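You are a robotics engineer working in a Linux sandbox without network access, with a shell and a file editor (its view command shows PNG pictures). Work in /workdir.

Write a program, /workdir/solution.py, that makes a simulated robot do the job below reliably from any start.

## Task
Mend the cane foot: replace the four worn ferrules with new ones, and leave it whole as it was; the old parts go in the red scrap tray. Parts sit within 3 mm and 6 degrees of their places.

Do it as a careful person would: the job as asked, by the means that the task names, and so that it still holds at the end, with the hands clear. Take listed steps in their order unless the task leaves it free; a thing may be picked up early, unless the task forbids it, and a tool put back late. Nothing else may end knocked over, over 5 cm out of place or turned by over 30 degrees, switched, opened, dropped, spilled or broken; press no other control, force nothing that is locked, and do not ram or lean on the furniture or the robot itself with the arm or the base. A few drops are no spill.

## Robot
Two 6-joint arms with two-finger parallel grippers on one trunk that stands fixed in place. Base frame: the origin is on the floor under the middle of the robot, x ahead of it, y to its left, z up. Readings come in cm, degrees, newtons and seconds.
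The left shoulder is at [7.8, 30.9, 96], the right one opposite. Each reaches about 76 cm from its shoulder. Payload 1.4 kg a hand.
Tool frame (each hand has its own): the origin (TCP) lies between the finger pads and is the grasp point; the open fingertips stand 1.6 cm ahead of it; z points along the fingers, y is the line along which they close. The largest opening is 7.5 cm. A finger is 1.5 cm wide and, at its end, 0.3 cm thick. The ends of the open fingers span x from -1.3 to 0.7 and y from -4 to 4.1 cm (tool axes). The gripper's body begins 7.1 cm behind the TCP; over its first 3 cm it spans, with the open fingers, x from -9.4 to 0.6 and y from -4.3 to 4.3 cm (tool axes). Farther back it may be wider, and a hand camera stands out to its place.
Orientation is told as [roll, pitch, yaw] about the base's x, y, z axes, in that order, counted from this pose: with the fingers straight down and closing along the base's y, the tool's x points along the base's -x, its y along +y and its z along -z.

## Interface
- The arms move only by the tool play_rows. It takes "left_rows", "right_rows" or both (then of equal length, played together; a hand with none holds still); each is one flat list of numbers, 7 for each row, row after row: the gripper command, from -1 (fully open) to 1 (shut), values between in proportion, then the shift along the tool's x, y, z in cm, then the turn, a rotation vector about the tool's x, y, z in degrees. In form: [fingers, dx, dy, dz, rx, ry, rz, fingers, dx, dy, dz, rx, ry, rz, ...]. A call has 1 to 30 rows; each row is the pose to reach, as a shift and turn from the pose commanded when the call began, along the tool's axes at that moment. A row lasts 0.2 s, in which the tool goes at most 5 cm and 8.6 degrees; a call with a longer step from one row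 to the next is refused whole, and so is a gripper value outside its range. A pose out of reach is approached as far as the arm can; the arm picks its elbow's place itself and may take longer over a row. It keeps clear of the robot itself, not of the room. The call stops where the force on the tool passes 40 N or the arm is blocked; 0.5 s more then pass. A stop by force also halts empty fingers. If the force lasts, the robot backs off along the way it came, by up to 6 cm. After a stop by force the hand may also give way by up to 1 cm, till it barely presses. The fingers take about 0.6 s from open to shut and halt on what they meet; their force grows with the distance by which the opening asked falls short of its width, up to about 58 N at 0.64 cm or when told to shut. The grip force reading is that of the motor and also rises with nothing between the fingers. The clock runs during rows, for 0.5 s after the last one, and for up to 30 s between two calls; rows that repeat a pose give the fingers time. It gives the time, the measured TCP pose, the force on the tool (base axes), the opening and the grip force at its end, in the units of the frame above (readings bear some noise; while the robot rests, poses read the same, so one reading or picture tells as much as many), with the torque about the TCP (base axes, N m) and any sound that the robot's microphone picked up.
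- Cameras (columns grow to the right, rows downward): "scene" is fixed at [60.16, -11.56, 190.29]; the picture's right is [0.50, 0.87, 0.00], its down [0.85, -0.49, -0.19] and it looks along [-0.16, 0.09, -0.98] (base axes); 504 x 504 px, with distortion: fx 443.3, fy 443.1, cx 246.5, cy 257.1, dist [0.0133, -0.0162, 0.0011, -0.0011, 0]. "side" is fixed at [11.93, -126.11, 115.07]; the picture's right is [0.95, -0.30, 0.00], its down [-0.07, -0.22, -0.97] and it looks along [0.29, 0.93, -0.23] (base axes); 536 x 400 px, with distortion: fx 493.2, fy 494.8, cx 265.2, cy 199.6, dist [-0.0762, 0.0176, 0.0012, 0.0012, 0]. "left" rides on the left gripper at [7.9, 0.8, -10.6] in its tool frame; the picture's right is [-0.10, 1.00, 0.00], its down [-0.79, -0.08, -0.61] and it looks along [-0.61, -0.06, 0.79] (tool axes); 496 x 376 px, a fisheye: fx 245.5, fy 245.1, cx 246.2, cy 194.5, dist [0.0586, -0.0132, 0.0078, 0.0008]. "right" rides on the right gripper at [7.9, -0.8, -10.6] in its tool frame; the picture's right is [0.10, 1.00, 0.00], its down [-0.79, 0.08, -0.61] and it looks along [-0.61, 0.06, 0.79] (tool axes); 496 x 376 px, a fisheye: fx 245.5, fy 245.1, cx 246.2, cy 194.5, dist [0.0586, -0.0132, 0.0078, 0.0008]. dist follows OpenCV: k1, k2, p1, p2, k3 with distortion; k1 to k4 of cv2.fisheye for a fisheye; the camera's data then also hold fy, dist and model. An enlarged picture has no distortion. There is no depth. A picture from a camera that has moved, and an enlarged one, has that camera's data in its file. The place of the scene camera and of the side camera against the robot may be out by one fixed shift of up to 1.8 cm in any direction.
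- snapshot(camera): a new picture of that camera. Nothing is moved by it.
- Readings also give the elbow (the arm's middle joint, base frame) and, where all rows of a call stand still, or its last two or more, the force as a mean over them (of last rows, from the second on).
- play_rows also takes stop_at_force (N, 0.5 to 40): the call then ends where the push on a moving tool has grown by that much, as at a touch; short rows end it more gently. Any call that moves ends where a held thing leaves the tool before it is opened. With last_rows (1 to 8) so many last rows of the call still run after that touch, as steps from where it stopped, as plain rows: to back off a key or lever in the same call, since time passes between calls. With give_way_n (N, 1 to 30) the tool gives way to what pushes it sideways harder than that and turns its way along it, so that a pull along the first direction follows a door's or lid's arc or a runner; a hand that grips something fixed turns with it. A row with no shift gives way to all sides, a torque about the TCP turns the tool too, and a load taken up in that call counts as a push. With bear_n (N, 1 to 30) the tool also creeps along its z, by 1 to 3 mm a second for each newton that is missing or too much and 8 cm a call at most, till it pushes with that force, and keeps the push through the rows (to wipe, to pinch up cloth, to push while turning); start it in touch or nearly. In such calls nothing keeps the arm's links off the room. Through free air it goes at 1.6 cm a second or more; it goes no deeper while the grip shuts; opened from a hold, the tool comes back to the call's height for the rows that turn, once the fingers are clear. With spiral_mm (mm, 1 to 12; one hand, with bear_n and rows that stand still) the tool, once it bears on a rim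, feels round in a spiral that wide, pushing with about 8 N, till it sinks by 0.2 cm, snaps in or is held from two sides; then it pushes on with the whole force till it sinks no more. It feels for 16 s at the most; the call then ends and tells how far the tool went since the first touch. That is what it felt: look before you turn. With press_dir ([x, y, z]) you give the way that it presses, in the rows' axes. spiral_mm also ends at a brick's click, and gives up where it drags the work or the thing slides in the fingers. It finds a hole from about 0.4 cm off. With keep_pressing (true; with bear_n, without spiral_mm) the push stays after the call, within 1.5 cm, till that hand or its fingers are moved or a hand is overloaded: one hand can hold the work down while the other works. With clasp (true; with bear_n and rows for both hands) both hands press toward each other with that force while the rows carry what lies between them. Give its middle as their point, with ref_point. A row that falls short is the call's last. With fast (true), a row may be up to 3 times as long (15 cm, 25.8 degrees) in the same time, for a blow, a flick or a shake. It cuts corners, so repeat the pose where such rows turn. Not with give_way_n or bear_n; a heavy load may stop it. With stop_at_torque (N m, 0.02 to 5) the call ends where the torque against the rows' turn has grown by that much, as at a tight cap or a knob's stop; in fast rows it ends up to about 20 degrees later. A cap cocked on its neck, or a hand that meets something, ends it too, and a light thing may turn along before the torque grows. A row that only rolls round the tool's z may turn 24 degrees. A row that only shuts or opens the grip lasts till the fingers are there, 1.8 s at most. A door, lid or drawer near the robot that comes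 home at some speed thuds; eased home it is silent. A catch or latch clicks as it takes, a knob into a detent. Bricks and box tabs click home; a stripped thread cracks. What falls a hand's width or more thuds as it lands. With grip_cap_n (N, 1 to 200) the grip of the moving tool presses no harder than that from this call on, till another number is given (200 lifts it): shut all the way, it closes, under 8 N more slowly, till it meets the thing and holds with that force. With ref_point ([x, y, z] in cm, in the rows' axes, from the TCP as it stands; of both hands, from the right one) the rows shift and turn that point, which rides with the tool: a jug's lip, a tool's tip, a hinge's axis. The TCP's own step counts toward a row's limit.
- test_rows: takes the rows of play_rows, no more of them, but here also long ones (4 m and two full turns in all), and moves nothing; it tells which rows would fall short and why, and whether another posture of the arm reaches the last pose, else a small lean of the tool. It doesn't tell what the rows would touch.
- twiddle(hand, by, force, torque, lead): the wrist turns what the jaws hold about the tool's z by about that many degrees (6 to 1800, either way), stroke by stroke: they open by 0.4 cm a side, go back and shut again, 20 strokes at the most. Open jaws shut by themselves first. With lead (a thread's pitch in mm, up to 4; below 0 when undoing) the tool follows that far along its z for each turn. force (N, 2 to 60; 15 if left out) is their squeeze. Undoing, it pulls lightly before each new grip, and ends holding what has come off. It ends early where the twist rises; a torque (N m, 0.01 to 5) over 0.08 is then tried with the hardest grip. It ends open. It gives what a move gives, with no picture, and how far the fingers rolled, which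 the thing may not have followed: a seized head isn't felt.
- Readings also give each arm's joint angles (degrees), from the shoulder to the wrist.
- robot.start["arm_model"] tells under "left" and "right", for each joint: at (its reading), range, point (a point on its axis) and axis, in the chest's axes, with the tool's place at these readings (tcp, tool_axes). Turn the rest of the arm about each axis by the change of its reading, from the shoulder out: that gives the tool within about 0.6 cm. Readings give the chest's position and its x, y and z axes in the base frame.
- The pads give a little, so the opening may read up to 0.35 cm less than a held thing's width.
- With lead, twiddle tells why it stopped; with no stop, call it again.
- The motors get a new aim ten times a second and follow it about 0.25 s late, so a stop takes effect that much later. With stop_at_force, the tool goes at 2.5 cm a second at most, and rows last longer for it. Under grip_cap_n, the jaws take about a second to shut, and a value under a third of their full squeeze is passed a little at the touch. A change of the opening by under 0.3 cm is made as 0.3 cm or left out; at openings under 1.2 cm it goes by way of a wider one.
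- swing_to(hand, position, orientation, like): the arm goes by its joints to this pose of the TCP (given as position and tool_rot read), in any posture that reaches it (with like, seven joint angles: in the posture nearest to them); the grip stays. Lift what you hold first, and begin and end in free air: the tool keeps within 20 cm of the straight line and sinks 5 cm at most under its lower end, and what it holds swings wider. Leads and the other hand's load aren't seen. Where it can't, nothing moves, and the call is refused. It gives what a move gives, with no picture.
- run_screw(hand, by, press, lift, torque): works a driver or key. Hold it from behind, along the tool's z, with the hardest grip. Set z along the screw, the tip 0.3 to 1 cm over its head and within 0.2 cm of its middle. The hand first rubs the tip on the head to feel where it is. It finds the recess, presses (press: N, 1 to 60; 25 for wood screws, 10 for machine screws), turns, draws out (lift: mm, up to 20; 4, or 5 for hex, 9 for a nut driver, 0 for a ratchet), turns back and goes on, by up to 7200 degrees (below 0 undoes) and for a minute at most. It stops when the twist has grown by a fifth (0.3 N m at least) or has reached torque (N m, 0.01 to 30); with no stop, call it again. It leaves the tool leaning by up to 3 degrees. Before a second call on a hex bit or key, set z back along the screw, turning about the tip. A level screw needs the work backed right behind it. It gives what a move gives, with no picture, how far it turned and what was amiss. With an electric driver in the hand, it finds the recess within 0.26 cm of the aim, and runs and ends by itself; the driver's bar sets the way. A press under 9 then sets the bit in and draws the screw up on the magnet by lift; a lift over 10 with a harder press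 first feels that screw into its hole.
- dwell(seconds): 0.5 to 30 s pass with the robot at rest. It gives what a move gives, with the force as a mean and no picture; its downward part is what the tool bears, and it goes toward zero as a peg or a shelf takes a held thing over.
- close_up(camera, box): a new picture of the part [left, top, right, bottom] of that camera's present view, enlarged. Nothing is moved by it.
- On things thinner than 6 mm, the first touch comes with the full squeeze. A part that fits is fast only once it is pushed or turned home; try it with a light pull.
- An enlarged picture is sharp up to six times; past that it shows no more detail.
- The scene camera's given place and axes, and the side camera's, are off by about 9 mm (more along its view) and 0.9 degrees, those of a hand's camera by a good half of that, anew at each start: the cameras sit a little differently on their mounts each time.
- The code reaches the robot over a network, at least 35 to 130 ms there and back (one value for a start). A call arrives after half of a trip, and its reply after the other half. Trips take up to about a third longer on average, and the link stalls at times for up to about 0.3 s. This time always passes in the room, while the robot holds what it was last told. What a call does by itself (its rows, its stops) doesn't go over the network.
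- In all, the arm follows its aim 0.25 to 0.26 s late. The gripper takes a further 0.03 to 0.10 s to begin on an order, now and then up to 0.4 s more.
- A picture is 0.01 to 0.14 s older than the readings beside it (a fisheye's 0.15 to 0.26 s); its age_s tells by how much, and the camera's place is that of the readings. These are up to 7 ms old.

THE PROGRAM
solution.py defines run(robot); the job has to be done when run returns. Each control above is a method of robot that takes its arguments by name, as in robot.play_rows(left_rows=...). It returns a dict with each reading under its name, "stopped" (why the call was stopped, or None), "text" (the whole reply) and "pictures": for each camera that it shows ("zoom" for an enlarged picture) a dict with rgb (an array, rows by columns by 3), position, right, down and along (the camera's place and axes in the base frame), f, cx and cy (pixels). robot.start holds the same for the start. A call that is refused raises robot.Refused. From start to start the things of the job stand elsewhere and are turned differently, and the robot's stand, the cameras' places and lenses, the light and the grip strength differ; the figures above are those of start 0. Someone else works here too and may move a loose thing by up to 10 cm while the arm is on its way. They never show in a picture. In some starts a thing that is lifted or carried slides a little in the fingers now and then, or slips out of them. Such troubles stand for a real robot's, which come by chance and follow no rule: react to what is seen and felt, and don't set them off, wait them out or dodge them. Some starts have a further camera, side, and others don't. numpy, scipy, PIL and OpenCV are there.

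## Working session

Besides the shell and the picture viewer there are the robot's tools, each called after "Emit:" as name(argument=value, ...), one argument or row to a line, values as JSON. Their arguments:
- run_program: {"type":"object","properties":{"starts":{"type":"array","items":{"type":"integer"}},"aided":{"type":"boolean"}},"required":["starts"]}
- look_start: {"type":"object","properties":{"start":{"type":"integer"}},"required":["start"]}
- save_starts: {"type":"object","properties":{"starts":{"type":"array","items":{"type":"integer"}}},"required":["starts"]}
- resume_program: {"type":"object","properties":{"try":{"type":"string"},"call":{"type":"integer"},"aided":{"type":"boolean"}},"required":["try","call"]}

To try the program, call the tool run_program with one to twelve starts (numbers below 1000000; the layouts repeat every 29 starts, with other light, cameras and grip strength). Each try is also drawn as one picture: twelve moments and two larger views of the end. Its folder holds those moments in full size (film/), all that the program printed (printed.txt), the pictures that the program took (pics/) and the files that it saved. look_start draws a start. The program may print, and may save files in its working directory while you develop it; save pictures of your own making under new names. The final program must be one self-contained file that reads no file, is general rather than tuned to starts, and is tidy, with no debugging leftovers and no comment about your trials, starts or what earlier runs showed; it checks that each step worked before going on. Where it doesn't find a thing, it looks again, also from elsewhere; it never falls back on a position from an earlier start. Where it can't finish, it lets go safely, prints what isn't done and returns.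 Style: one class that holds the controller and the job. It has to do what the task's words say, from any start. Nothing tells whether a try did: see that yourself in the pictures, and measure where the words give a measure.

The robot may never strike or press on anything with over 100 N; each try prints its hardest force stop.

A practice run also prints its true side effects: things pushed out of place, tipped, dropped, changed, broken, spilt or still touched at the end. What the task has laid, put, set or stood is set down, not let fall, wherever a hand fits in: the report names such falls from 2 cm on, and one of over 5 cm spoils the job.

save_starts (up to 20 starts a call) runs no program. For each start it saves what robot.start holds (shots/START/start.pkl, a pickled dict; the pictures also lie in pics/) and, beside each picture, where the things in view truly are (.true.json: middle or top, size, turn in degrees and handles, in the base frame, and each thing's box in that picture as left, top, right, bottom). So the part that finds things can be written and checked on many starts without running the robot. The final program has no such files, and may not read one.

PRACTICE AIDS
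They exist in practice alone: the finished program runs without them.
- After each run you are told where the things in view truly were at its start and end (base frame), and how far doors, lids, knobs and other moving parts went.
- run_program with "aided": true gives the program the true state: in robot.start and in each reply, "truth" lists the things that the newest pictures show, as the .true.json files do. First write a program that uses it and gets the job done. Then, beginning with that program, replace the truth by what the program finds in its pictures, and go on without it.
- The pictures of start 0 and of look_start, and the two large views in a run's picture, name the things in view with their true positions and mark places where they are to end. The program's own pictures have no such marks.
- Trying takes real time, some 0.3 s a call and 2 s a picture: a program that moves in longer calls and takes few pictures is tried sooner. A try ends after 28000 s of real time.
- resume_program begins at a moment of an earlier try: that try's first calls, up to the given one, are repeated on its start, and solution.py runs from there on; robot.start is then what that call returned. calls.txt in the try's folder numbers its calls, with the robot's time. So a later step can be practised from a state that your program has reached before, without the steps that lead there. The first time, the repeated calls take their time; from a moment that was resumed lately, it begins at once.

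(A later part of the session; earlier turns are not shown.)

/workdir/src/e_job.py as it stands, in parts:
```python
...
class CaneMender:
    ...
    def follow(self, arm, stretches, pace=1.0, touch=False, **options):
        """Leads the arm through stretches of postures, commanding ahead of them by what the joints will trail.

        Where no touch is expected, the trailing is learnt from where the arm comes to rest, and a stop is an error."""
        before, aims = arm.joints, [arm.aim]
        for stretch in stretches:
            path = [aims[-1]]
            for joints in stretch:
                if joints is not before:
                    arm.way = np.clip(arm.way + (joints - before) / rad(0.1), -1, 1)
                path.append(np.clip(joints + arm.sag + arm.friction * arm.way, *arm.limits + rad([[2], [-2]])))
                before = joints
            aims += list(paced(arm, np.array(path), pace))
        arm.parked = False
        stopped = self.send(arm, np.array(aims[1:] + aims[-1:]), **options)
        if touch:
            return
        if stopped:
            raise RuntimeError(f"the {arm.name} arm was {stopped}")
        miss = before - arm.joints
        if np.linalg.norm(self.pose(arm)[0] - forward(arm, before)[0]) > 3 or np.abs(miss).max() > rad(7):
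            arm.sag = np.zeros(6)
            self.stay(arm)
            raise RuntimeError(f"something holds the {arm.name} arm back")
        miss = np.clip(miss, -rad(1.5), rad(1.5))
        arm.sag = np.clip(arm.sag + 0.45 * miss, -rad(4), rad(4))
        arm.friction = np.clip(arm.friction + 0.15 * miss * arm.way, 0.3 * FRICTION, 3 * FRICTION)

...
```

```bash
cd /workdir && cat dev/mock.py | head -220
```

```text
import sys,pickle,time,importlib.util,os,io,contextlib
os.environ['OMP_NUM_THREADS']=os.environ['OPENBLAS_NUM_THREADS']='1'
sys.path.insert(0,'/workdir/src');sys.path.insert(0,'/workdir/dev')
from e_job import *
from sum import truth
cv2.setNumThreads(1)
ANG=np.linspace(0,2*np.pi,32,endpoint=False)
def ringpts(rings): return np.concatenate([r*heading(ANG)+s*UP for r,s in rings])
def boxpts(c,h,R=np.eye(3)): return np.asarray(c)+np.c_[tuple(grid(*[[-x,x] for x in h]))]@R.T
class Mock:
    mock=1
    class Refused(Exception): pass
    def __init__(s,n,seed=0,trouble=0):
        s.rng=g=np.random.default_rng(n*100+seed);s.trouble=trouble
        d=pickle.load(open(f'/workdir/shots/{n%29}/start.pkl','rb'));T=truth(n%29);s.d=d;s.t=0;s.notes=[]
        W=[t for t in T if t['name']=='worn ferrule'];s.legs=np.array([t['centre'] for t in W],float);s.cane=s.legs.mean(0)*[1,1,0]+74*UP;s.cyaw=rad(W[0]['yaw']+90)
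        s.f=[Record(pos=p.copy(),axis=UP.copy(),worn=True,leg=k,fast=True,by=None) for k,p in enumerate(s.legs)]
        for t in T:
            if t['name']=='new ferrule': s.f.append(Record(pos=np.array(t['centre'],float),axis=ferrule_axis(g.uniform(0,6.3),rad(t['tilt'])),worn=False,leg=None,fast=False,by=None))
        t=[t for t in T if t['name']=='red scrap tray'][0];s.tray=np.r_[t['top'][:2],74.];s.tyaw=rad(t['yaw']+90)
        s.tray[:2]+=eval(os.environ.get('TRAY','0,0'))
        B=[t for t in T if t['name']=='peg board'];s.board=np.r_[B[0]['centre'][:2] if B else (60.5,33),74.];s.byaw=rad(B[0]['yaw']) if B else 0.
        s.arm={}
        for h in HANDS:
            a=arm_geometry(d,h);a.q=inverse(a,*read_pose(d,h))[0];a.cmd=read_pose(d,h);a.w=7.49;a.held=None;a.F=np.zeros(3)
            a.fr=FRICTION*g.uniform(.7,1.4,6);a.sag=rad(.25)*g.normal(size=6);a.off=rad([.3,.5,.5,1,1,1.5])*g.normal(size=6)
            v=view_of(d['pictures'][h]);p,R=a.cmd;a.mount=((v.pos-p)@R,R.T@v.rot);a.tm=(a.mount[0]+.3*g.normal(size=3),turn(rad(.4)*g.normal(size=3))@a.mount[1]);s.arm[h]=a
        v=view_of(d['pictures']['scene']);s.sc=(v.pos+g.normal(size=3)*1.1,turn(rad(.5)*g.normal(size=3))@v.rot)
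        s.start={**d,'pictures':{c:s.pic(c) for c in('scene','left','right')}};s.mingap=(9,)
    def true(s,a,q=None): return forward(a,(a.q if q is None else q)+a.off)
    def pic(s,c,box=None):
        P=dict(s.d['pictures'][c]);v=view_of(P)
        if c=='scene': v.pos,v.rot=s.sc
        else:
            a=s.arm[c];p,R=forward(a,a.q);G=R@a.mount[1];P.update(position=p+R@a.mount[0],right=G[:,0],down=G[:,1],along=G[:,2])
            p,R=s.true(a);v.pos,v.rot=p+R@a.tm[0],R@a.tm[1]
        H,W=v.rgb.shape[:2]
        if box is not None:
            z=Record(**vars(v));z.pos=np.zeros(3);z.rot=np.eye(3);xy=on_level(z,np.array([box[:2],box[2:]],float),1.)[:,:2]
            f=W/np.abs(xy[1]-xy[0]).max();cc=W/2-f*xy.mean(0);v.f=np.array([f,f]);v.c=cc;v.model=None;H=W
            P.update(f=f,cx=cc[0],cy=cc[1]);[P.pop(k,0) for k in('fy','dist','model')]
        S=2;im=np.zeros((H*S,W*S,3),np.uint8);im[:]=(85,52,28)
        def hull(pts,col):
            pts=np.asarray(pts,float);l=(pts-v.pos)@v.rot;pts=pts[l[:,2]>.25*np.linalg.norm(l,axis=1)]
            if len(pts)>2: cv2.fillConvexPoly(im,cv2.convexHull((((project(v,pts)+.5)*S-.5)*8).clip(-2e5,2e5).astype(np.int32)),col,cv2.LINE_8,3)
        R=turn(s.cyaw*UP);o=s.cane+R@[-10.5,23,0] if abs(s.cyaw)<.1 else s.cane+R@[-10.5,23,0]
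        if abs(s.cyaw)<.1: o[1]=-18 if s.cane[1]<-40 else -1
        for x in np.arange(2.5,60,5):
            for y in np.arange(-57.5,60,5): hull(boxpts(o+R@[x,y,0],[2.55,2.55,0],R),(215,155,92))
        c0=o+R@[41,10,0];hull(boxpts(c0,[8,20,0],R),(230,215,195))
        for x in(-5,-2,1,4):
            for y in range(-17,18,3): hull(c0+R@[x,y,0]+ringpts([(.5,0)]),(50,45,40))
        Rb=turn(s.byaw*UP);hull(boxpts(s.board,[6.5,6.5,0],Rb),(140,95,50));hull(boxpts(s.board+1.2*UP,[6.25,6.25,0],Rb),(190,130,72))
        Rt=turn(s.tyaw*UP);hull(boxpts(s.tray+1.75*UP,[10,7.5,1.75],Rt),(205,72,52))
        items=[(s.board+Rb@p+2*UP,s.board+Rb@p+ringpts([(.65,1.2),(.65,2.6)]),(140,95,50)) for p in PEG_PLACES]
        hull(boxpts(s.cane+1.9*UP,[3.7,5.2,1.9],R),(70,62,58))
        for L in s.legs:
            e=np.r_[L[:2],79.6];F=frame_along(unit(e-s.cane-4.6*UP));hull(np.vstack([q+ringpts([(.8,0)])@F.T for q in(e,s.cane+4.6*UP)]),(110,62,28))
        for k,L in enumerate(s.legs):
            far=L+unit(L-v.pos)*.5
            items+=[(far,L+ringpts([(.8,-4.8),(.8,.8)]),(95,52,24)),(L+unit(L-v.pos)*.49,L+ringpts([(.72,.8)]),(175,110,55))]
        for f in s.f:
            F=frame_along(f.axis);col=(150,135,120) if f.worn else (45,42,42)
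            items+=[(f.pos,f.pos+ringpts(r)@F.T,col) for r in FERRULE]
            if f.worn and (v.pos-f.pos)@f.axis>2: items+=[(f.pos,f.pos+ringpts([(r,2)])@F.T,c_) for r,c_ in((1.45,(185,168,150)),(.95,(135,120,105)),(.42,(235,220,200)))]
        for h,a in s.arm.items():
            p,R=s.true(a);fg=np.vstack([FINGER_EDGE,[[.7,0,-3.8]]])+[0,a.w/2,0]
            if h==c: items+=[(p+(.6*R[:,2] if a.held else -3*R[:,2])-R[:,0],p+(fg*[1,k,1])@R.T,(30,26,24)) for k in(1,-1)]+[(v.pos,p+boxpts([-4.4,0,-7],[5,5.5,3])@R.T,(30,26,24))]
            elif c=='scene':
                cs,rs=arm_balls(a,a.q+a.off,a.w);items+=[(x,x+ringpts([(r*.8,0)]),(70,68,66)) for x,r in zip(cs,rs)]
        for _,pts,col in sorted(items,key=lambda i:-np.linalg.norm(i[0]-v.pos)): hull(pts,col)
        im=cv2.GaussianBlur(cv2.resize(im,(W,H),interpolation=cv2.INTER_AREA),(0,0),.6)
        P['rgb']=np.clip(im+s.rng.normal(size=im.shape)*2,0,255).astype(np.uint8)
        if os.environ.get('PICS'): s.npic=getattr(s,'npic',0)+1;cv2.imwrite(f'/tmp/mock_{s.npic:03d}.png',P['rgb'][...,::-1])
        return P
    def snapshot(s,camera): return {'pictures':{camera:s.pic(camera)}}
    def close_up(s,camera,box): return {'pictures':{'zoom':s.pic(camera,box)}}
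    def drop(s,f,scatter=0):
        f.by=None
        if f.leg is not None:
            f.pos=np.r_[s.legs[f.leg][:2],84.4 if f.fast else min(f.pos[2],84.9)];f.axis=UP.copy();return
        z=f.pos[2]-resting_height(f.axis)-74
        if z>2 or z<-.8: s.notes.append(f'fall {z:.1f}')
        f.pos=f.pos+np.r_[s.rng.normal(size=2)*scatter,0]
        if abs(f.axis[2])<.8 or scatter: f.axis=ferrule_axis(np.arctan2(f.axis[1],f.axis[0])+s.rng.normal()*(.05+scatter),rad(82))
        else: f.axis=UP*np.sign(f.axis[2])
        if scatter:
            f.pos[0]=max(f.pos[0],41) if abs(s.cyaw)<.1 else f.pos[0]
            while np.linalg.norm((f.pos-s.cane)[:2])<14: f.pos[:2]+=unit((f.pos-s.cane)[:2]+[2,0])
        f.pos[2]=74+resting_height(f.axis)
    def play_rows(s,grip_cap_n=None,bear_n=None,press_dir=None,**k):
        (h,rows),=k.items();h=h[:-5];a=s.arm[h];rows=np.array(rows).reshape(-1,7);p0,R0=a.cmd;stopped=None;assert len(rows)<=30
        st=np.diff(np.vstack([np.zeros(7),rows]),axis=0);Rr=turn(rad(np.vstack([np.zeros(3),rows[:,4:]])))
        if np.linalg.norm(st[:,1:4],axis=1).max()>5 or np.degrees(np.linalg.norm(turn_vector(Rr[1:]@Rr[:-1].transpose(0,2,1)),axis=1)).max()>8.6: raise s.Refused('row too long')
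        for r in rows:
            s.t+=.2;a.cmd=(p0+R0@r[1:4],R0@turn(rad(r[4:])));qc,m=inverse(a,*a.cmd)
            if m<-rad(2.5): s.notes.append(f'limit {np.degrees(m):.0f}')
            free=getattr(a,'free',a.q);want=qc-a.sag;new=np.clip(free,want-a.fr,want+a.fr);new=new+(np.abs(new-free)>1e-4)*rad(.1)*s.rng.normal(size=6);a.free=new;a.q=new;a.F=np.zeros(3)
            p,R=s.true(a);f=a.held
            if f:
                pos,ax=p+R@f.rel[0],R@f.rel[1];fix=np.zeros(3)
                if f.leg is None:
                    for i,L in enumerate(s.legs):
                        m_=pos-2*ax;e=np.linalg.norm((m_-L)[:2])
                        if e<1.8 and m_[2]<85.2:
                            if e<.2 and f.pos[2]-2>84.9-.6 and not f.worn: f.leg=i
                            elif not f.worn: fix[2]=85.2-m_[2];s.notes.append(f'rim {e:.2f}')
                if f.leg is not None:
                    L=s.legs[f.leg];dz=pos[2]-84.4
                    fz=dz/(100*(forward(a,a.q+.01*strain(a,a.q,UP))[0]-forward(a,a.q)[0])[2])
                    if f.fast and fz>15: f.fast=False
                    if fz<-22 and not f.fast: f.fast=True;s.heard='heard: snap'
                    z=84.4 if f.fast else max(pos[2],84.9)
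                    if z>87.2: f.leg=None
                    else: fix=np.r_[L[:2],z]-pos
                if fix.any(): a.q=inverse(a,p+fix,R)[0]-a.off;a.F=fix*10
                f.pos,f.axis=pos+fix,ax
                if s.trouble and f.leg is None and s.rng.random()<.006: s.notes.append('SLIP');s.drop(f,3);a.held=None;a.w=0.;stopped='the thing left the tool';break
            w=(1-r[0])*3.75
            if a.held:
                if w>a.w+.3: s.drop(a.held);a.held=None;a.w=w
            else:
                if w<a.w:
                    for f in s.f:
                        l=(f.pos-p)@R;ax=f.axis@R;end=abs(ax[1])>.7;wd=3.85 if end else 3.09
                        along=np.clip(-(l-PINCH)@ax,-1.6,1.6);c=l+(0 if end else along*ax)-PINCH
                        if w<wd and abs(c[1])<1.5 and np.hypot(c[0],c[2])<1.3:
                            s.notes.append(f'g{c.round(1).tolist()}s{along:.1f}') if np.abs(c).max()>.7 else 0
                            ax=np.array([0,np.sign(ax[1]),0.]) if end else unit(ax*[1,0,1]);f.rel=(l*[1,0,1],ax);f.by=h;a.held=f;w=wd;break
                a.w=w
            if s.trouble and not getattr(s,'moved',0):
                for f in s.f:
                    if not f.worn and f.leg is None and not f.by and np.linalg.norm(f.pos-p)<14 and s.rng.random()<.2: s.moved=1;s.drop(f,4);s.notes.append('MOVED');break
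            blocks=[block(s.cane+2*UP,[4,5.5,2],turn(s.cyaw*UP))]+[bar(L-4*UP,L+(1 if any(f.leg==i for f in s.f) else 0)*UP,1.5 if any(f.leg==i for f in s.f) else .8) for i,L in enumerate(s.legs)]
            cs,rs=arm_balls(a,a.q+a.off,a.w);rs=rs-.06*np.maximum(np.linalg.norm(cs-p,axis=1)-2,0).clip(0,15)
            far=np.linalg.norm(cs-p,axis=1)>4.5
            gp=min([((distance_to(b,cs)-rs)[far].min(),'cane') for b in blocks]+[((cs[:,2]-rs).min()-74,'table')])
            s.mingap=min(s.mingap,(round(float(gp[0]),2),gp[1],round(s.t)))
        return s.out(stopped)
    def swing_to(s,hand,position,orientation,like):
        a=s.arm[hand];a.cmd=(np.array(position),Rotation.from_euler('xyz',orientation,degrees=True).as_matrix()@FINGERS_DOWN)
        return s.play_rows(**{hand+'_rows':[1 if a.held else 1-a.w/3.75,0,0,0,0,0,0]})
    def out(s,stopped):
        s.t+=.6;out={'stopped':stopped,'t':s.t,'text':s.__dict__.pop('heard','')}
        for h,a in s.arm.items():
            p,R=forward(a,a.q);out.update({h+'_position':p.round(2).tolist(),h+'_tool_rot':Rotation.from_matrix(R@FINGERS_DOWN).as_euler('xyz',degrees=True).round(1).tolist(),h+'_gripper_width':round(a.w,2),h+'_joint angles':[0]*7,h+'_force':a.F.round(1).tolist()})
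        return out
if __name__=='__main__':
    trouble=int(os.environ.get('TROUBLE',0));seed=int(os.environ.get('SEED',0))
    for n in map(int,sys.argv[1:]):
        sp=importlib.util.spec_from_file_location('sol','/workdir/solution.py');m=importlib.util.module_from_spec(sp);sp.loader.exec_module(m)
        r=Mock(n,seed,trouble);t0=time.time();buf=io.StringIO()
        with contextlib.redirect_stdout(buf): m.run(r)
        txt=buf.getvalue();open(f'/tmp/mock_{n}.txt','w').write(txt)
        Rt=turn(r.tyaw*UP)
        print(n,'fitted',sum(f.fast and not f.worn for f in r.f),'scrap',sum(f.worn and (np.abs((f.pos-r.tray)@Rt)[:2]<TRAY_HALF-1.5).all() for f in r.f),'t %.0f'%r.t,'wall %.0f'%(time.time()-t0),'relays',txt.count('lay_down'),'gap',r.mingap,r.notes[:9],[l[9:] for l in txt.split('\n') if l.startswith('Trouble')][:4],txt.strip().split('\n')[-2] if 'Traceback' not in txt else txt[-600:],flush=True)
```

```bash
cd /workdir && python - <<'E'
s=open('src/e_job.py').read()
a='''raise RuntimeError(f"the {arm.name} arm was {stopped}")'''
assert a in s
s=s.replace(a,'''raise RuntimeError(f"the {arm.name} arm stopped ({stopped})")''')
open('src/e_job.py','w').write(s)
E
python dev/build.py dbg && python -c "import ast;ast.parse(open('solution.py').read())" && rm -rf /tmp/src_038 && cp -r src /tmp/src_038; df -h /workdir | tail -1
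```

```text
/dev/vda        252G  6.1G   76G   8% /
```

Emit:
run_program(
  starts=[4003,4006,4017,4010,4012,4014,4020,4023,4025,4027,4029,4030],
)

```text
start 4003: the program ran to its end; ended at 592 s after 263 calls; force stops 0; side effects: none; picture: runs/038_start4003/film.png
truly, at the start (base frame, cm): new ferrule middle [42.3, 17.0, 75.4], turned -179.0 degrees; new ferrule middle [44.5, 47.8, 76.1], turned 104.0 degrees; new ferrule middle [51.6, 19.8, 75.4], turned -137.0 degrees; new ferrule middle [53.4, 54.0, 75.4], turned 108.0 degrees; worn ferrule middle [42.5, -4.5, 84.4], turned -90.0 degrees; worn ferrule middle [54.5, -4.5, 84.4], turned -90.0 degrees; worn ferrule middle [42.5, -21.5, 84.4], turned -90.0 degrees; worn ferrule middle [54.5, -21.5, 84.4], turned -90.0 degrees; red scrap tray top [58.4, -27.1, 74.4], turned -76.0 degrees; scrap tray middle [58.4, -27.1, 75.7], turned -76.0 degrees; peg board middle [52.4, 42.8, 75.3], turned -71.0 degrees
truly, at the end (base frame, cm): new ferrule middle [42.5, -21.5, 84.4], turned 171.0 degrees; new ferrule middle [54.5, -21.5, 84.4], turned -145.0 degrees; new ferrule middle [42.5, -4.5, 84.4], turned -152.0 degrees; new ferrule middle [54.5, -4.5, 84.4], turned 96.0 degrees; worn ferrule middle [50.6, -23.8, 76.4], turned -91.0 degrees; worn ferrule middle [61.1, -28.1, 76.4], turned -90.0 degrees; worn ferrule middle [51.6, -29.3, 76.4], turned -86.0 degrees; worn ferrule middle [56.8, -29.1, 76.4], turned -92.0 degrees; red scrap tray top [58.3, -26.9, 74.4], turned -77.0 degrees; peg board middle [52.4, 42.8, 75.3], turned -71.0 degrees
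END calls 263 t 589 cpu 66 wall 1277

start 4006: the program ran to its end; ended at 466 s after 218 calls; force stops 0; side effects: none; picture: runs/038_start4006/film.png
truly, at the start (base frame, cm): new ferrule middle [8.9, 57.0, 76.0], turned 89.0 degrees; new ferrule middle [23.6, 62.5, 75.4], turned -174.0 degrees; new ferrule middle [22.0, 45.8, 75.4], turned -53.0 degrees; new ferrule middle [28.9, 29.8, 75.4], turned -102.0 degrees; worn ferrule middle [40.3, 19.8, 84.4], turned -45.0 degrees; worn ferrule middle [48.8, 28.3, 84.4], turned -45.0 degrees; worn ferrule middle [52.3, 7.8, 84.4], turned -45.0 degrees; worn ferrule middle [60.8, 16.3, 84.4], turned -45.0 degrees; red scrap tray top [56.1, 31.7, 74.4], turned -115.0 degrees; peg board middle [15.0, 52.3, 75.3], turned -41.0 degrees; scrap tray middle [56.1, 31.7, 75.7], turned -115.0 degrees
truly, at the end (base frame, cm): new ferrule middle [60.8, 16.3, 84.4], turned 104.0 degrees; new ferrule middle [52.3, 7.8, 84.4], turned 162.0 degrees; new ferrule middle [48.8, 28.3, 84.4], turned -177.0 degrees; new ferrule middle [40.3, 19.8, 84.4], turned -156.0 degrees; worn ferrule middle [50.7, 36.7, 76.4], turned -60.0 degrees; worn ferrule middle [55.8, 33.1, 76.4], turned -50.0 degrees; worn ferrule middle [54.9, 27.3, 76.4], turned -9.0 degrees; worn ferrule middle [59.6, 30.5, 76.4], turned -54.0 degrees; red scrap tray top [56.1, 31.7, 74.4], turned -115.0 degrees; peg board middle [15.0, 52.3, 75.3], turned -41.0 degrees
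Trouble: a ferrule has shifted in the fingers; END calls 218 t 466 cpu 63 wall 1122

start 4017: the program ran to its end; ended at 707 s after 430 calls; force stops 0; side effects: none; picture: runs/038_start4017/film.png
truly, at the start (base frame, cm): new ferrule middle [29.6, 39.7, 75.4], turned 131.0 degrees; new ferrule middle [13.0, 64.7, 75.4], turned 92.0 degrees; new ferrule middle [36.7, 22.4, 75.4], turned -140.0 degrees; new ferrule middle [26.6, 25.9, 75.4], turned -136.0 degrees; worn ferrule middle [40.3, 12.7, 84.4], turned -45.0 degrees; worn ferrule middle [48.8, 21.2, 84.4], turned -45.0 degrees; worn ferrule middle [52.3, 0.7, 84.4], turned -45.0 degrees; worn ferrule middle [60.8, 9.2, 84.4], turned -45.0 degrees; red scrap tray top [68.9, -1.1, 74.4], turned -45.0 degrees; peg board middle [12.7, 50.9, 75.3], turned -45.0 degrees; cane leaflet middle [61.2, 51.7, 87.3], turned -25.0 degrees; scrap tray middle [68.9, -1.1, 75.7], turned -45.0 degrees
truly, at the end (base frame, cm): new ferrule middle [52.3, 0.7, 84.4], turned -179.0 degrees; new ferrule middle [60.8, 9.2, 84.4], turned -164.0 degrees; new ferrule middle [40.3, 12.7, 84.4], turned 98.0 degrees; new ferrule middle [48.8, 21.2, 84.4], turned 163.0 degrees; worn ferrule middle [68.2, -6.0, 76.4], turned -12.0 degrees; worn ferrule middle [70.9, -0.9, 76.4], turned -73.0 degrees; worn ferrule middle [66.0, 0.0, 76.4], turned 0.0 degrees; worn ferrule middle [63.2, -2.9, 76.4], turned -23.0 degrees; red scrap tray top [68.9, -1.1, 74.4], turned -45.0 degrees; peg board middle [12.7, 50.9, 75.3], turned -45.0 degrees
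END calls 430 t 705 cpu 187 wall 1639

start 4010: the program ran to its end; ended at 521 s after 243 calls; force stops 0; side effects: none; picture: runs/038_start4010/film.png
truly, at the start (base frame, cm): new ferrule middle [49.3, 19.0, 75.4], turned 87.0 degrees; new ferrule middle [60.9, 11.4, 75.4], turned 102.0 degrees; new ferrule middle [59.8, 38.5, 75.4], turned 158.0 degrees; new ferrule middle [44.2, 2.9, 75.4], turned 116.0 degrees; worn ferrule middle [42.5, -14.5, 84.4], turned -90.0 degrees; worn ferrule middle [54.5, -14.5, 84.4], turned -90.0 degrees; worn ferrule middle [42.5, -31.5, 84.4], turned -90.0 degrees; worn ferrule middle [54.5, -31.5, 84.4], turned -90.0 degrees; red scrap tray top [53.0, -44.5, 74.4], turned -90.0 degrees; peg board middle [50.0, 32.0, 75.3], turned -90.0 degrees; scrap tray middle [53.0, -44.5, 75.7], turned -90.0 degrees
truly, at the end (base frame, cm): new ferrule middle [54.5, -31.5, 84.4], turned 168.0 degrees; new ferrule middle [42.5, -14.5, 84.4], turned -117.0 degrees; new ferrule middle [54.5, -14.5, 84.4], turned -136.0 degrees; new ferrule middle [42.5, -31.5, 84.4], turned 136.0 degrees; worn ferrule middle [46.7, -40.9, 76.4], turned -91.0 degrees; worn ferrule middle [56.5, -42.9, 76.4], turned -85.0 degrees; worn ferrule middle [47.8, -45.5, 76.4], turned -103.0 degrees; worn ferrule middle [52.0, -42.5, 76.4], turned -96.0 degrees; red scrap tray top [53.2, -44.5, 74.4], turned -90.0 degrees; peg board middle [50.0, 32.0, 75.3], turned -90.0 degrees; scrap tray middle [53.2, -44.5, 75.7], turned -90.0 degrees
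END calls 243 t 518 cpu 58 wall 1159

start 4012: the program ran to its end; ended at 527 s after 243 calls; force stops 0; side effects: none; picture: runs/038_start4012/film.png
truly, at the start (base frame, cm): new ferrule middle [41.3, 26.4, 75.4], turned -121.0 degrees; new ferrule middle [55.5, 27.6, 75.4], turned -180.0 degrees; new ferrule middle [59.8, 45.7, 75.4], turned 66.0 degrees; new ferrule middle [54.9, 11.9, 75.4], turned 84.0 degrees; worn ferrule middle [42.5, -9.5, 84.4], turned -90.0 degrees; worn ferrule middle [54.5, -9.5, 84.4], turned -90.0 degrees; worn ferrule middle [42.5, -26.5, 84.4], turned -90.0 degrees; worn ferrule middle [54.5, -26.5, 84.4], turned -90.0 degrees; red scrap tray top [55.7, -33.0, 74.4], turned -79.0 degrees; peg board middle [50.2, 40.9, 75.3], turned -108.0 degrees; scrap tray middle [55.7, -33.0, 75.7], turned -79.0 degrees
truly, at the end (base frame, cm): new ferrule middle [42.5, -9.5, 84.4], turned -171.0 degrees; new ferrule middle [54.5, -26.5, 84.4], turned 172.0 degrees; new ferrule middle [54.5, -9.5, 84.4], turned 168.0 degrees; new ferrule middle [42.5, -26.5, 84.4], turned -117.0 degrees; worn ferrule middle [51.3, -29.2, 75.8], turned -42.0 degrees; worn ferrule middle [62.4, -32.9, 76.4], turned -93.0 degrees; worn ferrule middle [56.7, -33.9, 76.4], turned -76.0 degrees; worn ferrule middle [52.5, -33.7, 76.4], turned -92.0 degrees; red scrap tray top [57.3, -32.5, 74.4], turned -80.0 degrees; peg board middle [50.2, 40.9, 75.3], turned -108.0 degrees
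END calls 243 t 526 cpu 59 wall 1205

start 4014: the program ran to its end; ended at 601 s after 300 calls; force stops 0; side effects: none; picture: runs/038_start4014/film.png
truly, at the start (base frame, cm): new ferrule middle [47.0, 4.4, 75.4], turned -73.0 degrees; new ferrule middle [63.8, 3.3, 75.4], turned -136.0 degrees; new ferrule middle [46.1, 23.8, 76.0], turned -128.0 degrees; new ferrule middle [44.4, 44.6, 75.4], turned 148.0 degrees; worn ferrule middle [42.5, -14.5, 84.4], turned -90.0 degrees; worn ferrule middle [54.5, -14.5, 84.4], turned -90.0 degrees; worn ferrule middle [42.5, -31.5, 84.4], turned -90.0 degrees; worn ferrule middle [54.5, -31.5, 84.4], turned -90.0 degrees; red scrap tray top [57.9, -40.0, 74.4], turned -114.0 degrees; peg board middle [53.5, 29.1, 75.3], turned -59.0 degrees
truly, at the end (base frame, cm): new ferrule middle [42.5, -31.5, 84.4], turned 174.0 degrees; new ferrule middle [42.5, -14.5, 84.4], turned -133.0 degrees; new ferrule middle [54.5, -31.5, 84.4], turned -133.0 degrees; new ferrule middle [54.5, -14.5, 84.4], turned 117.0 degrees; worn ferrule middle [57.0, -37.6, 76.7], turned -51.0 degrees; worn ferrule middle [62.0, -41.3, 76.4], turned -92.0 degrees; worn ferrule middle [50.0, -40.1, 76.4], turned -100.0 degrees; worn ferrule middle [56.7, -41.5, 76.4], turned -92.0 degrees; red scrap tray top [57.9, -40.0, 74.4], turned -114.0 degrees; peg board middle [53.5, 29.1, 75.3], turned -59.0 degrees
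Trouble: a new ferrule doesn't hold on its leg; END calls 300 t 598 cpu 74 wall 1347

start 4020: the program ran to its end; ended at 508 s after 240 calls; force stops 0; side effects: none; picture: runs/038_start4020/film.png
truly, at the start (base frame, cm): new ferrule middle [55.3, 14.6, 75.4], turned 133.0 degrees; new ferrule middle [61.9, 33.2, 75.4], turned -164.0 degrees; new ferrule middle [53.1, 18.0, 76.0], turned -104.0 degrees; new ferrule middle [42.7, 41.3, 75.4], turned -139.0 degrees; worn ferrule middle [42.5, -14.5, 84.4], turned -90.0 degrees; worn ferrule middle [54.5, -14.5, 84.4], turned -90.0 degrees; worn ferrule middle [42.5, -31.5, 84.4], turned -90.0 degrees; worn ferrule middle [54.5, -31.5, 84.4], turned -90.0 degrees; red scrap tray top [56.2, -40.2, 74.4], turned 35.0 degrees; peg board middle [49.6, 27.8, 75.3], turned -98.0 degrees; scrap tray middle [56.2, -40.2, 75.7], turned 35.0 degrees
truly, at the end (base frame, cm): new ferrule middle [42.5, -31.5, 84.4], turned -135.0 degrees; new ferrule middle [54.5, -31.5, 84.4], turned 138.0 degrees; new ferrule middle [42.5, -14.5, 84.4], turned -172.0 degrees; new ferrule middle [54.5, -14.5, 84.4], turned -165.0 degrees; worn ferrule middle [50.2, -36.4, 76.4], turned -70.0 degrees; worn ferrule middle [57.0, -46.7, 76.4], turned -84.0 degrees; worn ferrule middle [58.9, -41.5, 76.4], turned -96.0 degrees; worn ferrule middle [52.6, -40.8, 76.4], turned -90.0 degrees; red scrap tray top [56.2, -40.2, 74.4], turned 35.0 degrees; peg board middle [49.6, 27.8, 75.3], turned -98.0 degrees
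END calls 240 t 506 cpu 62 wall 1155

start 4023: the program ran to its end; ended at 558 s after 249 calls; force stops 0; side effects: none; picture: runs/038_start4023/film.png
truly, at the start (base frame, cm): new ferrule middle [55.5, 26.8, 75.4], turned -30.0 degrees; new ferrule middle [42.8, 30.0, 75.4], turned -151.0 degrees; new ferrule middle [48.1, 16.2, 75.4], turned -169.0 degrees; new ferrule middle [43.3, 53.7, 75.4], turned 38.0 degrees; worn ferrule middle [37.5, -4.5, 84.4], turned -90.0 degrees; worn ferrule middle [49.5, -4.5, 84.4], turned -90.0 degrees; worn ferrule middle [37.5, -21.5, 84.4], turned -90.0 degrees; worn ferrule middle [49.5, -21.5, 84.4], turned -90.0 degrees; red scrap tray top [48.9, -30.7, 74.4], turned 23.0 degrees; peg board middle [45.0, 42.0, 75.3], turned -90.0 degrees; scrap tray middle [48.9, -30.7, 75.7], turned 23.0 degrees
truly, at the end (base frame, cm): new ferrule middle [37.5, -4.5, 84.4], turned -63.0 degrees; new ferrule middle [49.5, -21.5, 84.4], turned -157.0 degrees; new ferrule middle [37.5, -21.5, 84.4], turned 172.0 degrees; new ferrule middle [49.5, -4.5, 84.4], turned -118.0 degrees; worn ferrule middle [48.5, -37.9, 76.4], turned -106.0 degrees; worn ferrule middle [52.8, -30.4, 76.4], turned -91.0 degrees; worn ferrule middle [43.6, -28.7, 76.4], turned -88.0 degrees; worn ferrule middle [48.8, -33.2, 76.4], turned -90.0 degrees; red scrap tray top [48.9, -30.7, 74.4], turned 23.0 degrees; peg board middle [45.0, 42.0, 75.3], turned -90.0 degrees; scrap tray middle [48.9, -30.7, 75.7], turned 23.0 degrees
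Trouble: a ferrule has shifted in the fingers; END calls 249 t 557 cpu 72 wall 1246

start 4025: the program ran to its end; ended at 611 s after 291 calls; force stops 0; side effects: none; picture: runs/038_start4025/film.png
truly, at the start (base frame, cm): new ferrule middle [57.4, 17.1, 75.4], turned 180.0 degrees; new ferrule middle [63.0, 4.0, 75.4], turned -80.0 degrees; new ferrule middle [45.7, 13.7, 75.4], turned -118.0 degrees; new ferrule middle [41.9, 42.7, 75.4], turned 138.0 degrees; worn ferrule middle [42.5, -14.5, 84.4], turned -90.0 degrees; worn ferrule middle [54.5, -14.5, 84.4], turned -90.0 degrees; worn ferrule middle [42.5, -31.5, 84.4], turned -90.0 degrees; worn ferrule middle [54.5, -31.5, 84.4], turned -90.0 degrees; red scrap tray top [53.0, -44.5, 74.4], turned -90.0 degrees; peg board middle [50.0, 32.0, 75.3], turned -90.0 degrees
truly, at the end (base frame, cm): new ferrule middle [54.5, -31.5, 84.4], turned 133.0 degrees; new ferrule middle [42.5, -31.5, 84.4], turned 173.0 degrees; new ferrule middle [42.5, -14.5, 84.4], turned -150.0 degrees; new ferrule middle [54.5, -14.5, 84.4], turned -104.0 degrees; worn ferrule middle [52.6, -47.2, 76.4], turned -75.0 degrees; worn ferrule middle [56.7, -43.0, 76.4], turned -91.0 degrees; worn ferrule middle [47.0, -45.7, 76.4], turned -87.0 degrees; worn ferrule middle [50.3, -41.9, 76.4], turned -91.0 degrees; red scrap tray top [53.2, -44.2, 74.4], turned -90.0 degrees; scrap tray middle [53.2, -44.2, 75.7], turned -90.0 degrees; peg board middle [50.0, 32.0, 75.3], turned -90.0 degrees
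END calls 291 t 610 cpu 58 wall 1342

start 4027: the program ran to its end; ended at 515 s after 241 calls; force stops 0; side effects: none; picture: runs/038_start4027/film.png
truly, at the start (base frame, cm): new ferrule middle [44.5, 29.1, 75.4], turned 66.0 degrees; new ferrule middle [52.7, 17.9, 75.4], turned 176.0 degrees; new ferrule middle [43.3, 48.8, 75.4], turned -161.0 degrees; new ferrule middle [53.5, 9.3, 75.4], turned -130.0 degrees; worn ferrule middle [42.5, -9.5, 84.4], turned -90.0 degrees; worn ferrule middle [54.5, -9.5, 84.4], turned -90.0 degrees; worn ferrule middle [42.5, -26.5, 84.4], turned -90.0 degrees; worn ferrule middle [54.5, -26.5, 84.4], turned -90.0 degrees; red scrap tray top [53.0, -39.5, 74.4], turned -90.0 degrees; peg board middle [55.3, 30.9, 75.3], turned -118.0 degrees; scrap tray middle [53.0, -39.5, 75.7], turned -90.0 degrees
truly, at the end (base frame, cm): new ferrule middle [54.5, -26.5, 84.4], turned -132.0 degrees; new ferrule middle [42.5, -9.5, 84.4], turned -135.0 degrees; new ferrule middle [54.5, -9.5, 84.4], turned -160.0 degrees; new ferrule middle [42.5, -26.5, 84.4], turned 173.0 degrees; worn ferrule middle [50.7, -35.7, 76.4], turned -82.0 degrees; worn ferrule middle [59.4, -40.3, 76.4], turned -94.0 degrees; worn ferrule middle [47.3, -39.9, 76.4], turned -87.0 degrees; worn ferrule middle [54.3, -39.3, 76.4], turned -92.0 degrees; red scrap tray top [53.1, -39.5, 74.4], turned -90.0 degrees; scrap tray middle [53.1, -39.5, 75.7], turned -90.0 degrees
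END calls 241 t 514 cpu 53 wall 1145

start 4029: the program ran to its end; ended at 532 s after 245 calls; force stops 0; side effects: none; picture: runs/038_start4029/film.png
truly, at the start (base frame, cm): new ferrule middle [59.0, 12.9, 75.4], turned -176.0 degrees; new ferrule middle [50.3, 39.6, 76.0], turned 117.0 degrees; new ferrule middle [51.8, 9.5, 75.4], turned 127.0 degrees; new ferrule middle [40.4, 31.7, 75.4], turned 147.0 degrees; worn ferrule middle [42.5, -14.5, 84.4], turned -90.0 degrees; worn ferrule middle [54.5, -14.5, 84.4], turned -90.0 degrees; worn ferrule middle [42.5, -31.5, 84.4], turned -90.0 degrees; worn ferrule middle [54.5, -31.5, 84.4], turned -90.0 degrees; red scrap tray top [62.0, -31.4, 74.4], turned -175.0 degrees; peg board middle [52.2, 31.4, 75.3], turned -102.0 degrees
truly, at the end (base frame, cm): new ferrule middle [42.5, -14.5, 84.4], turned -137.0 degrees; new ferrule middle [54.5, -14.5, 84.4], turned 170.0 degrees; new ferrule middle [42.5, -31.5, 84.4], turned -147.0 degrees; new ferrule middle [54.5, -31.5, 84.4], turned 173.0 degrees; worn ferrule middle [66.5, -31.4, 76.4], turned -86.0 degrees; worn ferrule middle [61.3, -26.7, 76.4], turned -99.0 degrees; worn ferrule middle [58.2, -36.1, 76.4], turned -128.0 degrees; worn ferrule middle [64.5, -36.2, 76.4], turned -99.0 degrees; red scrap tray top [62.2, -31.4, 74.4], turned -175.0 degrees; peg board middle [52.2, 31.4, 75.3], turned -102.0 degrees
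END calls 245 t 531 cpu 56 wall 1190

start 4030: the program ran to its end; ended at 463 s after 225 calls; force stops 0; side effects: none; picture: runs/038_start4030/film.png
truly, at the start (base frame, cm): new ferrule middle [48.4, -22.3, 75.4], turned -72.0 degrees; new ferrule middle [50.4, -7.6, 75.4], turned -175.0 degrees; new ferrule middle [36.8, -17.5, 75.4], turned -85.0 degrees; new ferrule middle [58.4, 18.4, 75.4], turned 49.0 degrees; worn ferrule middle [37.5, -39.5, 84.4], turned -90.0 degrees; worn ferrule middle [49.5, -39.5, 84.4], turned -90.0 degrees; worn ferrule middle [37.5, -56.5, 84.4], turned -90.0 degrees; worn ferrule middle [49.5, -56.5, 84.4], turned -90.0 degrees; red scrap tray top [48.0, -69.5, 74.4], turned -90.0 degrees; peg board middle [47.7, 5.5, 75.3], turned -106.0 degrees
truly, at the end (base frame, cm): new ferrule middle [37.5, -39.5, 84.4], turned 138.0 degrees; new ferrule middle [49.5, -39.5, 84.4], turned 171.0 degrees; new ferrule middle [37.5, -56.5, 84.4], turned 135.0 degrees; new ferrule middle [49.5, -56.5, 84.4], turned -39.0 degrees; worn ferrule middle [51.0, -69.8, 76.4], turned -99.0 degrees; worn ferrule middle [53.0, -65.8, 76.4], turned -98.0 degrees; worn ferrule middle [44.4, -70.2, 76.4], turned -79.0 degrees; worn ferrule middle [45.5, -65.3, 76.4], turned -83.0 degrees; red scrap tray top [49.1, -69.3, 74.4], turned -89.0 degrees
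END calls 225 t 462 cpu 61 wall 1139
```

```bash
cd /workdir && cat dev/tr.sh; dev/tr.sh 038_start4014 038_start4017 | fold -w 220; grep -n -B22 -A3 "doesn't hold" runs/038_start4014/trace.txt | cut -c1-200
```

```text
#!/bin/bash
# short story of runs
for r in "$@"; do f=runs/$r/trace.txt; [ -f $f ] || f=runs/$r/printed.txt
echo "== $r"; grep -E "^(pull_off|scrap|fetch|lay_down|put_on|press_home|survey|Trouble|Done|Not done|END)|STOP|HEARD.*(thud|crack)" $f | sed -E 's/^(pull_off|scrap|fetch|lay_down|put_on|press_home|survey) #([0-9]+) t([0-9]+).*/\1#\2/; s/; the commanded pose.*one//; s/^ +//; s/stopped in row [0-9]+ //' | tr '\n' ' ' | sed 's/pull_off/pull/g; s/press_home/press/g; s/lay_down/lay/g'; echo; done
== 038_start4014
pull#13 STOP 16 (right hand): the arm was blocked ['heard: pop'] scrap#19 pull#30 scrap#33 pull#43 STOP 45 (right hand): the arm was blocked [] STOP 47 (right hand): the arm was blocked [] scrap#50 pull#60 scrap#62 surve
y#67 fetch#76 lay#82 fetch#86 put_on#94 press#106 fetch#115 lay#123 fetch#127 put_on#135 press#147 fetch#156 lay#164 survey#168 fetch#175 put_on#181 press#195 STOP 204 (right hand): the arm was blocked [] STOP 206 (right
 hand): the arm was blocked [] STOP 209 (right hand): the arm was blocked [] pull#211 Trouble: a new ferrule doesn't hold on its leg lay#215 survey#219 fetch#226 put_on#232 press#243 fetch#253 lay#261 fetch#266 put_on#27
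3 press#285 survey#295 Done: four new ferrules are fitted, and the worn ones are in the scrap tray. END calls 300 t 598 cpu 74 wall 1347 
== 038_start4017
pull#15 scrap#17 pull#27 STOP 29 (left hand): the arm was blocked ['heard: pop'] scrap#30 survey#35 pull#86 scrap#88 lay#88 pull#97 scrap#99 lay#99 survey#103 fetch#153 scrap#162 survey#167 fetch#215 scrap#222 survey#228
 fetch#276 put_on#282 press#294 fetch#303 lay#309 fetch#313 put_on#319 press#342 fetch#351 lay#357 fetch#362 put_on#369 press#379 STOP 388 (left hand): the arm was blocked ['heard: snap'] fetch#390 put_on#399 press#415 S
TOP 423 (left hand): the arm was blocked ['heard: snap'] survey#425 Done: four new ferrules are fitted, and the worn ones are in the scrap tray. END calls 430 t 705 cpu 187 wall 1639 
230-      fit#191 ferrule 0.94 at [ 55.11 -31.9   85.9 ] d [ 0.14 -0.07 -0.03] axis [ 0.17 -0.07  0.98]
231-    192 t395 r at [ 54.37 -31.42  86.83] t 54 az -30 miss [ 0.35 -0.27  1.23] F [-11.5, -0.3, 5.1] w 3.15 touch
232-      fit#193 ferrule 0.94 at [ 55.05 -31.84  85.73] d [-0.04 -0.01  0.05] axis [ 0.14 -0.04  0.99]
233-    195 t398 r at [ 54.36 -31.45  89.86] t 53 az -30 miss [ 0.09 -0.08  0.07] F [0.4, 0.7, -3.7] w 5.03
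234-press_home #195 t398 [ 54.4  -31.92  84.25]
235-seize #195 t398 [ 54.4  -31.92  84.25]
236-    196 t402 r at [ 54.08 -31.99  90.41] t 18 az -0 miss [ 0.03 -0.07 -0.02] F [1.0, 0.0, 2.4] w 7.51
237-      fit#197 ferrule 0.90 at [ 54.83 -31.75  86.06] d [ 0.35 -0.34  1.98] axis [ 0.11 -0.04  0.99]
238-    198 t404 r at [ 54.67 -31.83  90.4 ] t 12 az -0 miss [ 0.06 -0.03  0.13] F [11.1, 0.0, 1.6] w 4.81
239-    199 t406 r at [ 54.79 -31.81  87.49] t 12 az 0 miss [ 0.18 -0.01  0.22] F [7.7, -0.1, 2.7] w 4.81 touch
240-    201 t409 r at [ 54.67 -31.81  87.2 ] t 12 az 0 miss [1.17 0.01 2.65] F [-6.4, 1.1, 8.6] w 3.07 touch
241-    202 t412 r at [ 54.75 -31.75  87.27] t 12 az -0 miss [0.52 0.07 1.13] F [1.7, 0.3, 1.8] w 3.07 touch
242-      STOP 204 stopped in row 6 (right hand): the arm was blocked; the commanded pose is now the measured one []
243-    204 t414 r at [ 54.73 -31.71  87.23] t 11 az -0 miss [0.5  0.11 1.09] F [-2.5, 0.2, 0.7] w 3.07 touch
244-      STOP 206 stopped in row 6 (right hand): the arm was blocked; the commanded pose is now the measured one []
245-    206 t417 r at [ 54.68 -31.67  87.12] t 12 az 0 miss [5.02 0.2  9.13] F [-6.7, 0.9, 1.3] w 3.07 touch
246-      STOP 209 stopped in row 6 (right hand): the arm was blocked; the commanded pose is now the measured one []
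247-    209 t420 r at [ 54.63 -31.68  87.02] t 12 az 0 miss [ 7.68  0.18 12.47] F [-2.5, 0.2, -0.8] w 3.07 touch
248-    211 t423 r at [ 54.79 -31.74  88.35] t 12 az 0 miss [-1.25  0.04 -2.59] F [0.4, 1.5, -5.8] w 3.07 touch
249-pull_off #211 t423 [ 54.4  -31.92  84.25] [0.03 0.   1.23]
250-    212 t425 r at [ 56.61 -31.76  94.06] t 21 az 0 miss [-0.11 -0.11 -0.27] F [-1.7, 0.7, 0.6] w 3.07 touch
251-    213 t427 r at [ 55.27 -31.8   94.61] t 14 az 0 miss [ 0.48 -0.06  0.26] F [2.3, 0.2, 1.7] w 3.07 touch
252:Trouble: a new ferrule doesn't hold on its leg
253-recover #213 t427
254-lay_down #215 t430 [ 54.4  -31.92  84.25]
255-    216 t435 r at [ 44.65 -49.75  80.02] t 18 az 11 miss [-0.01 -0.03 -0.02] F [0.4, 0.0, 2.9] w 3.07
```

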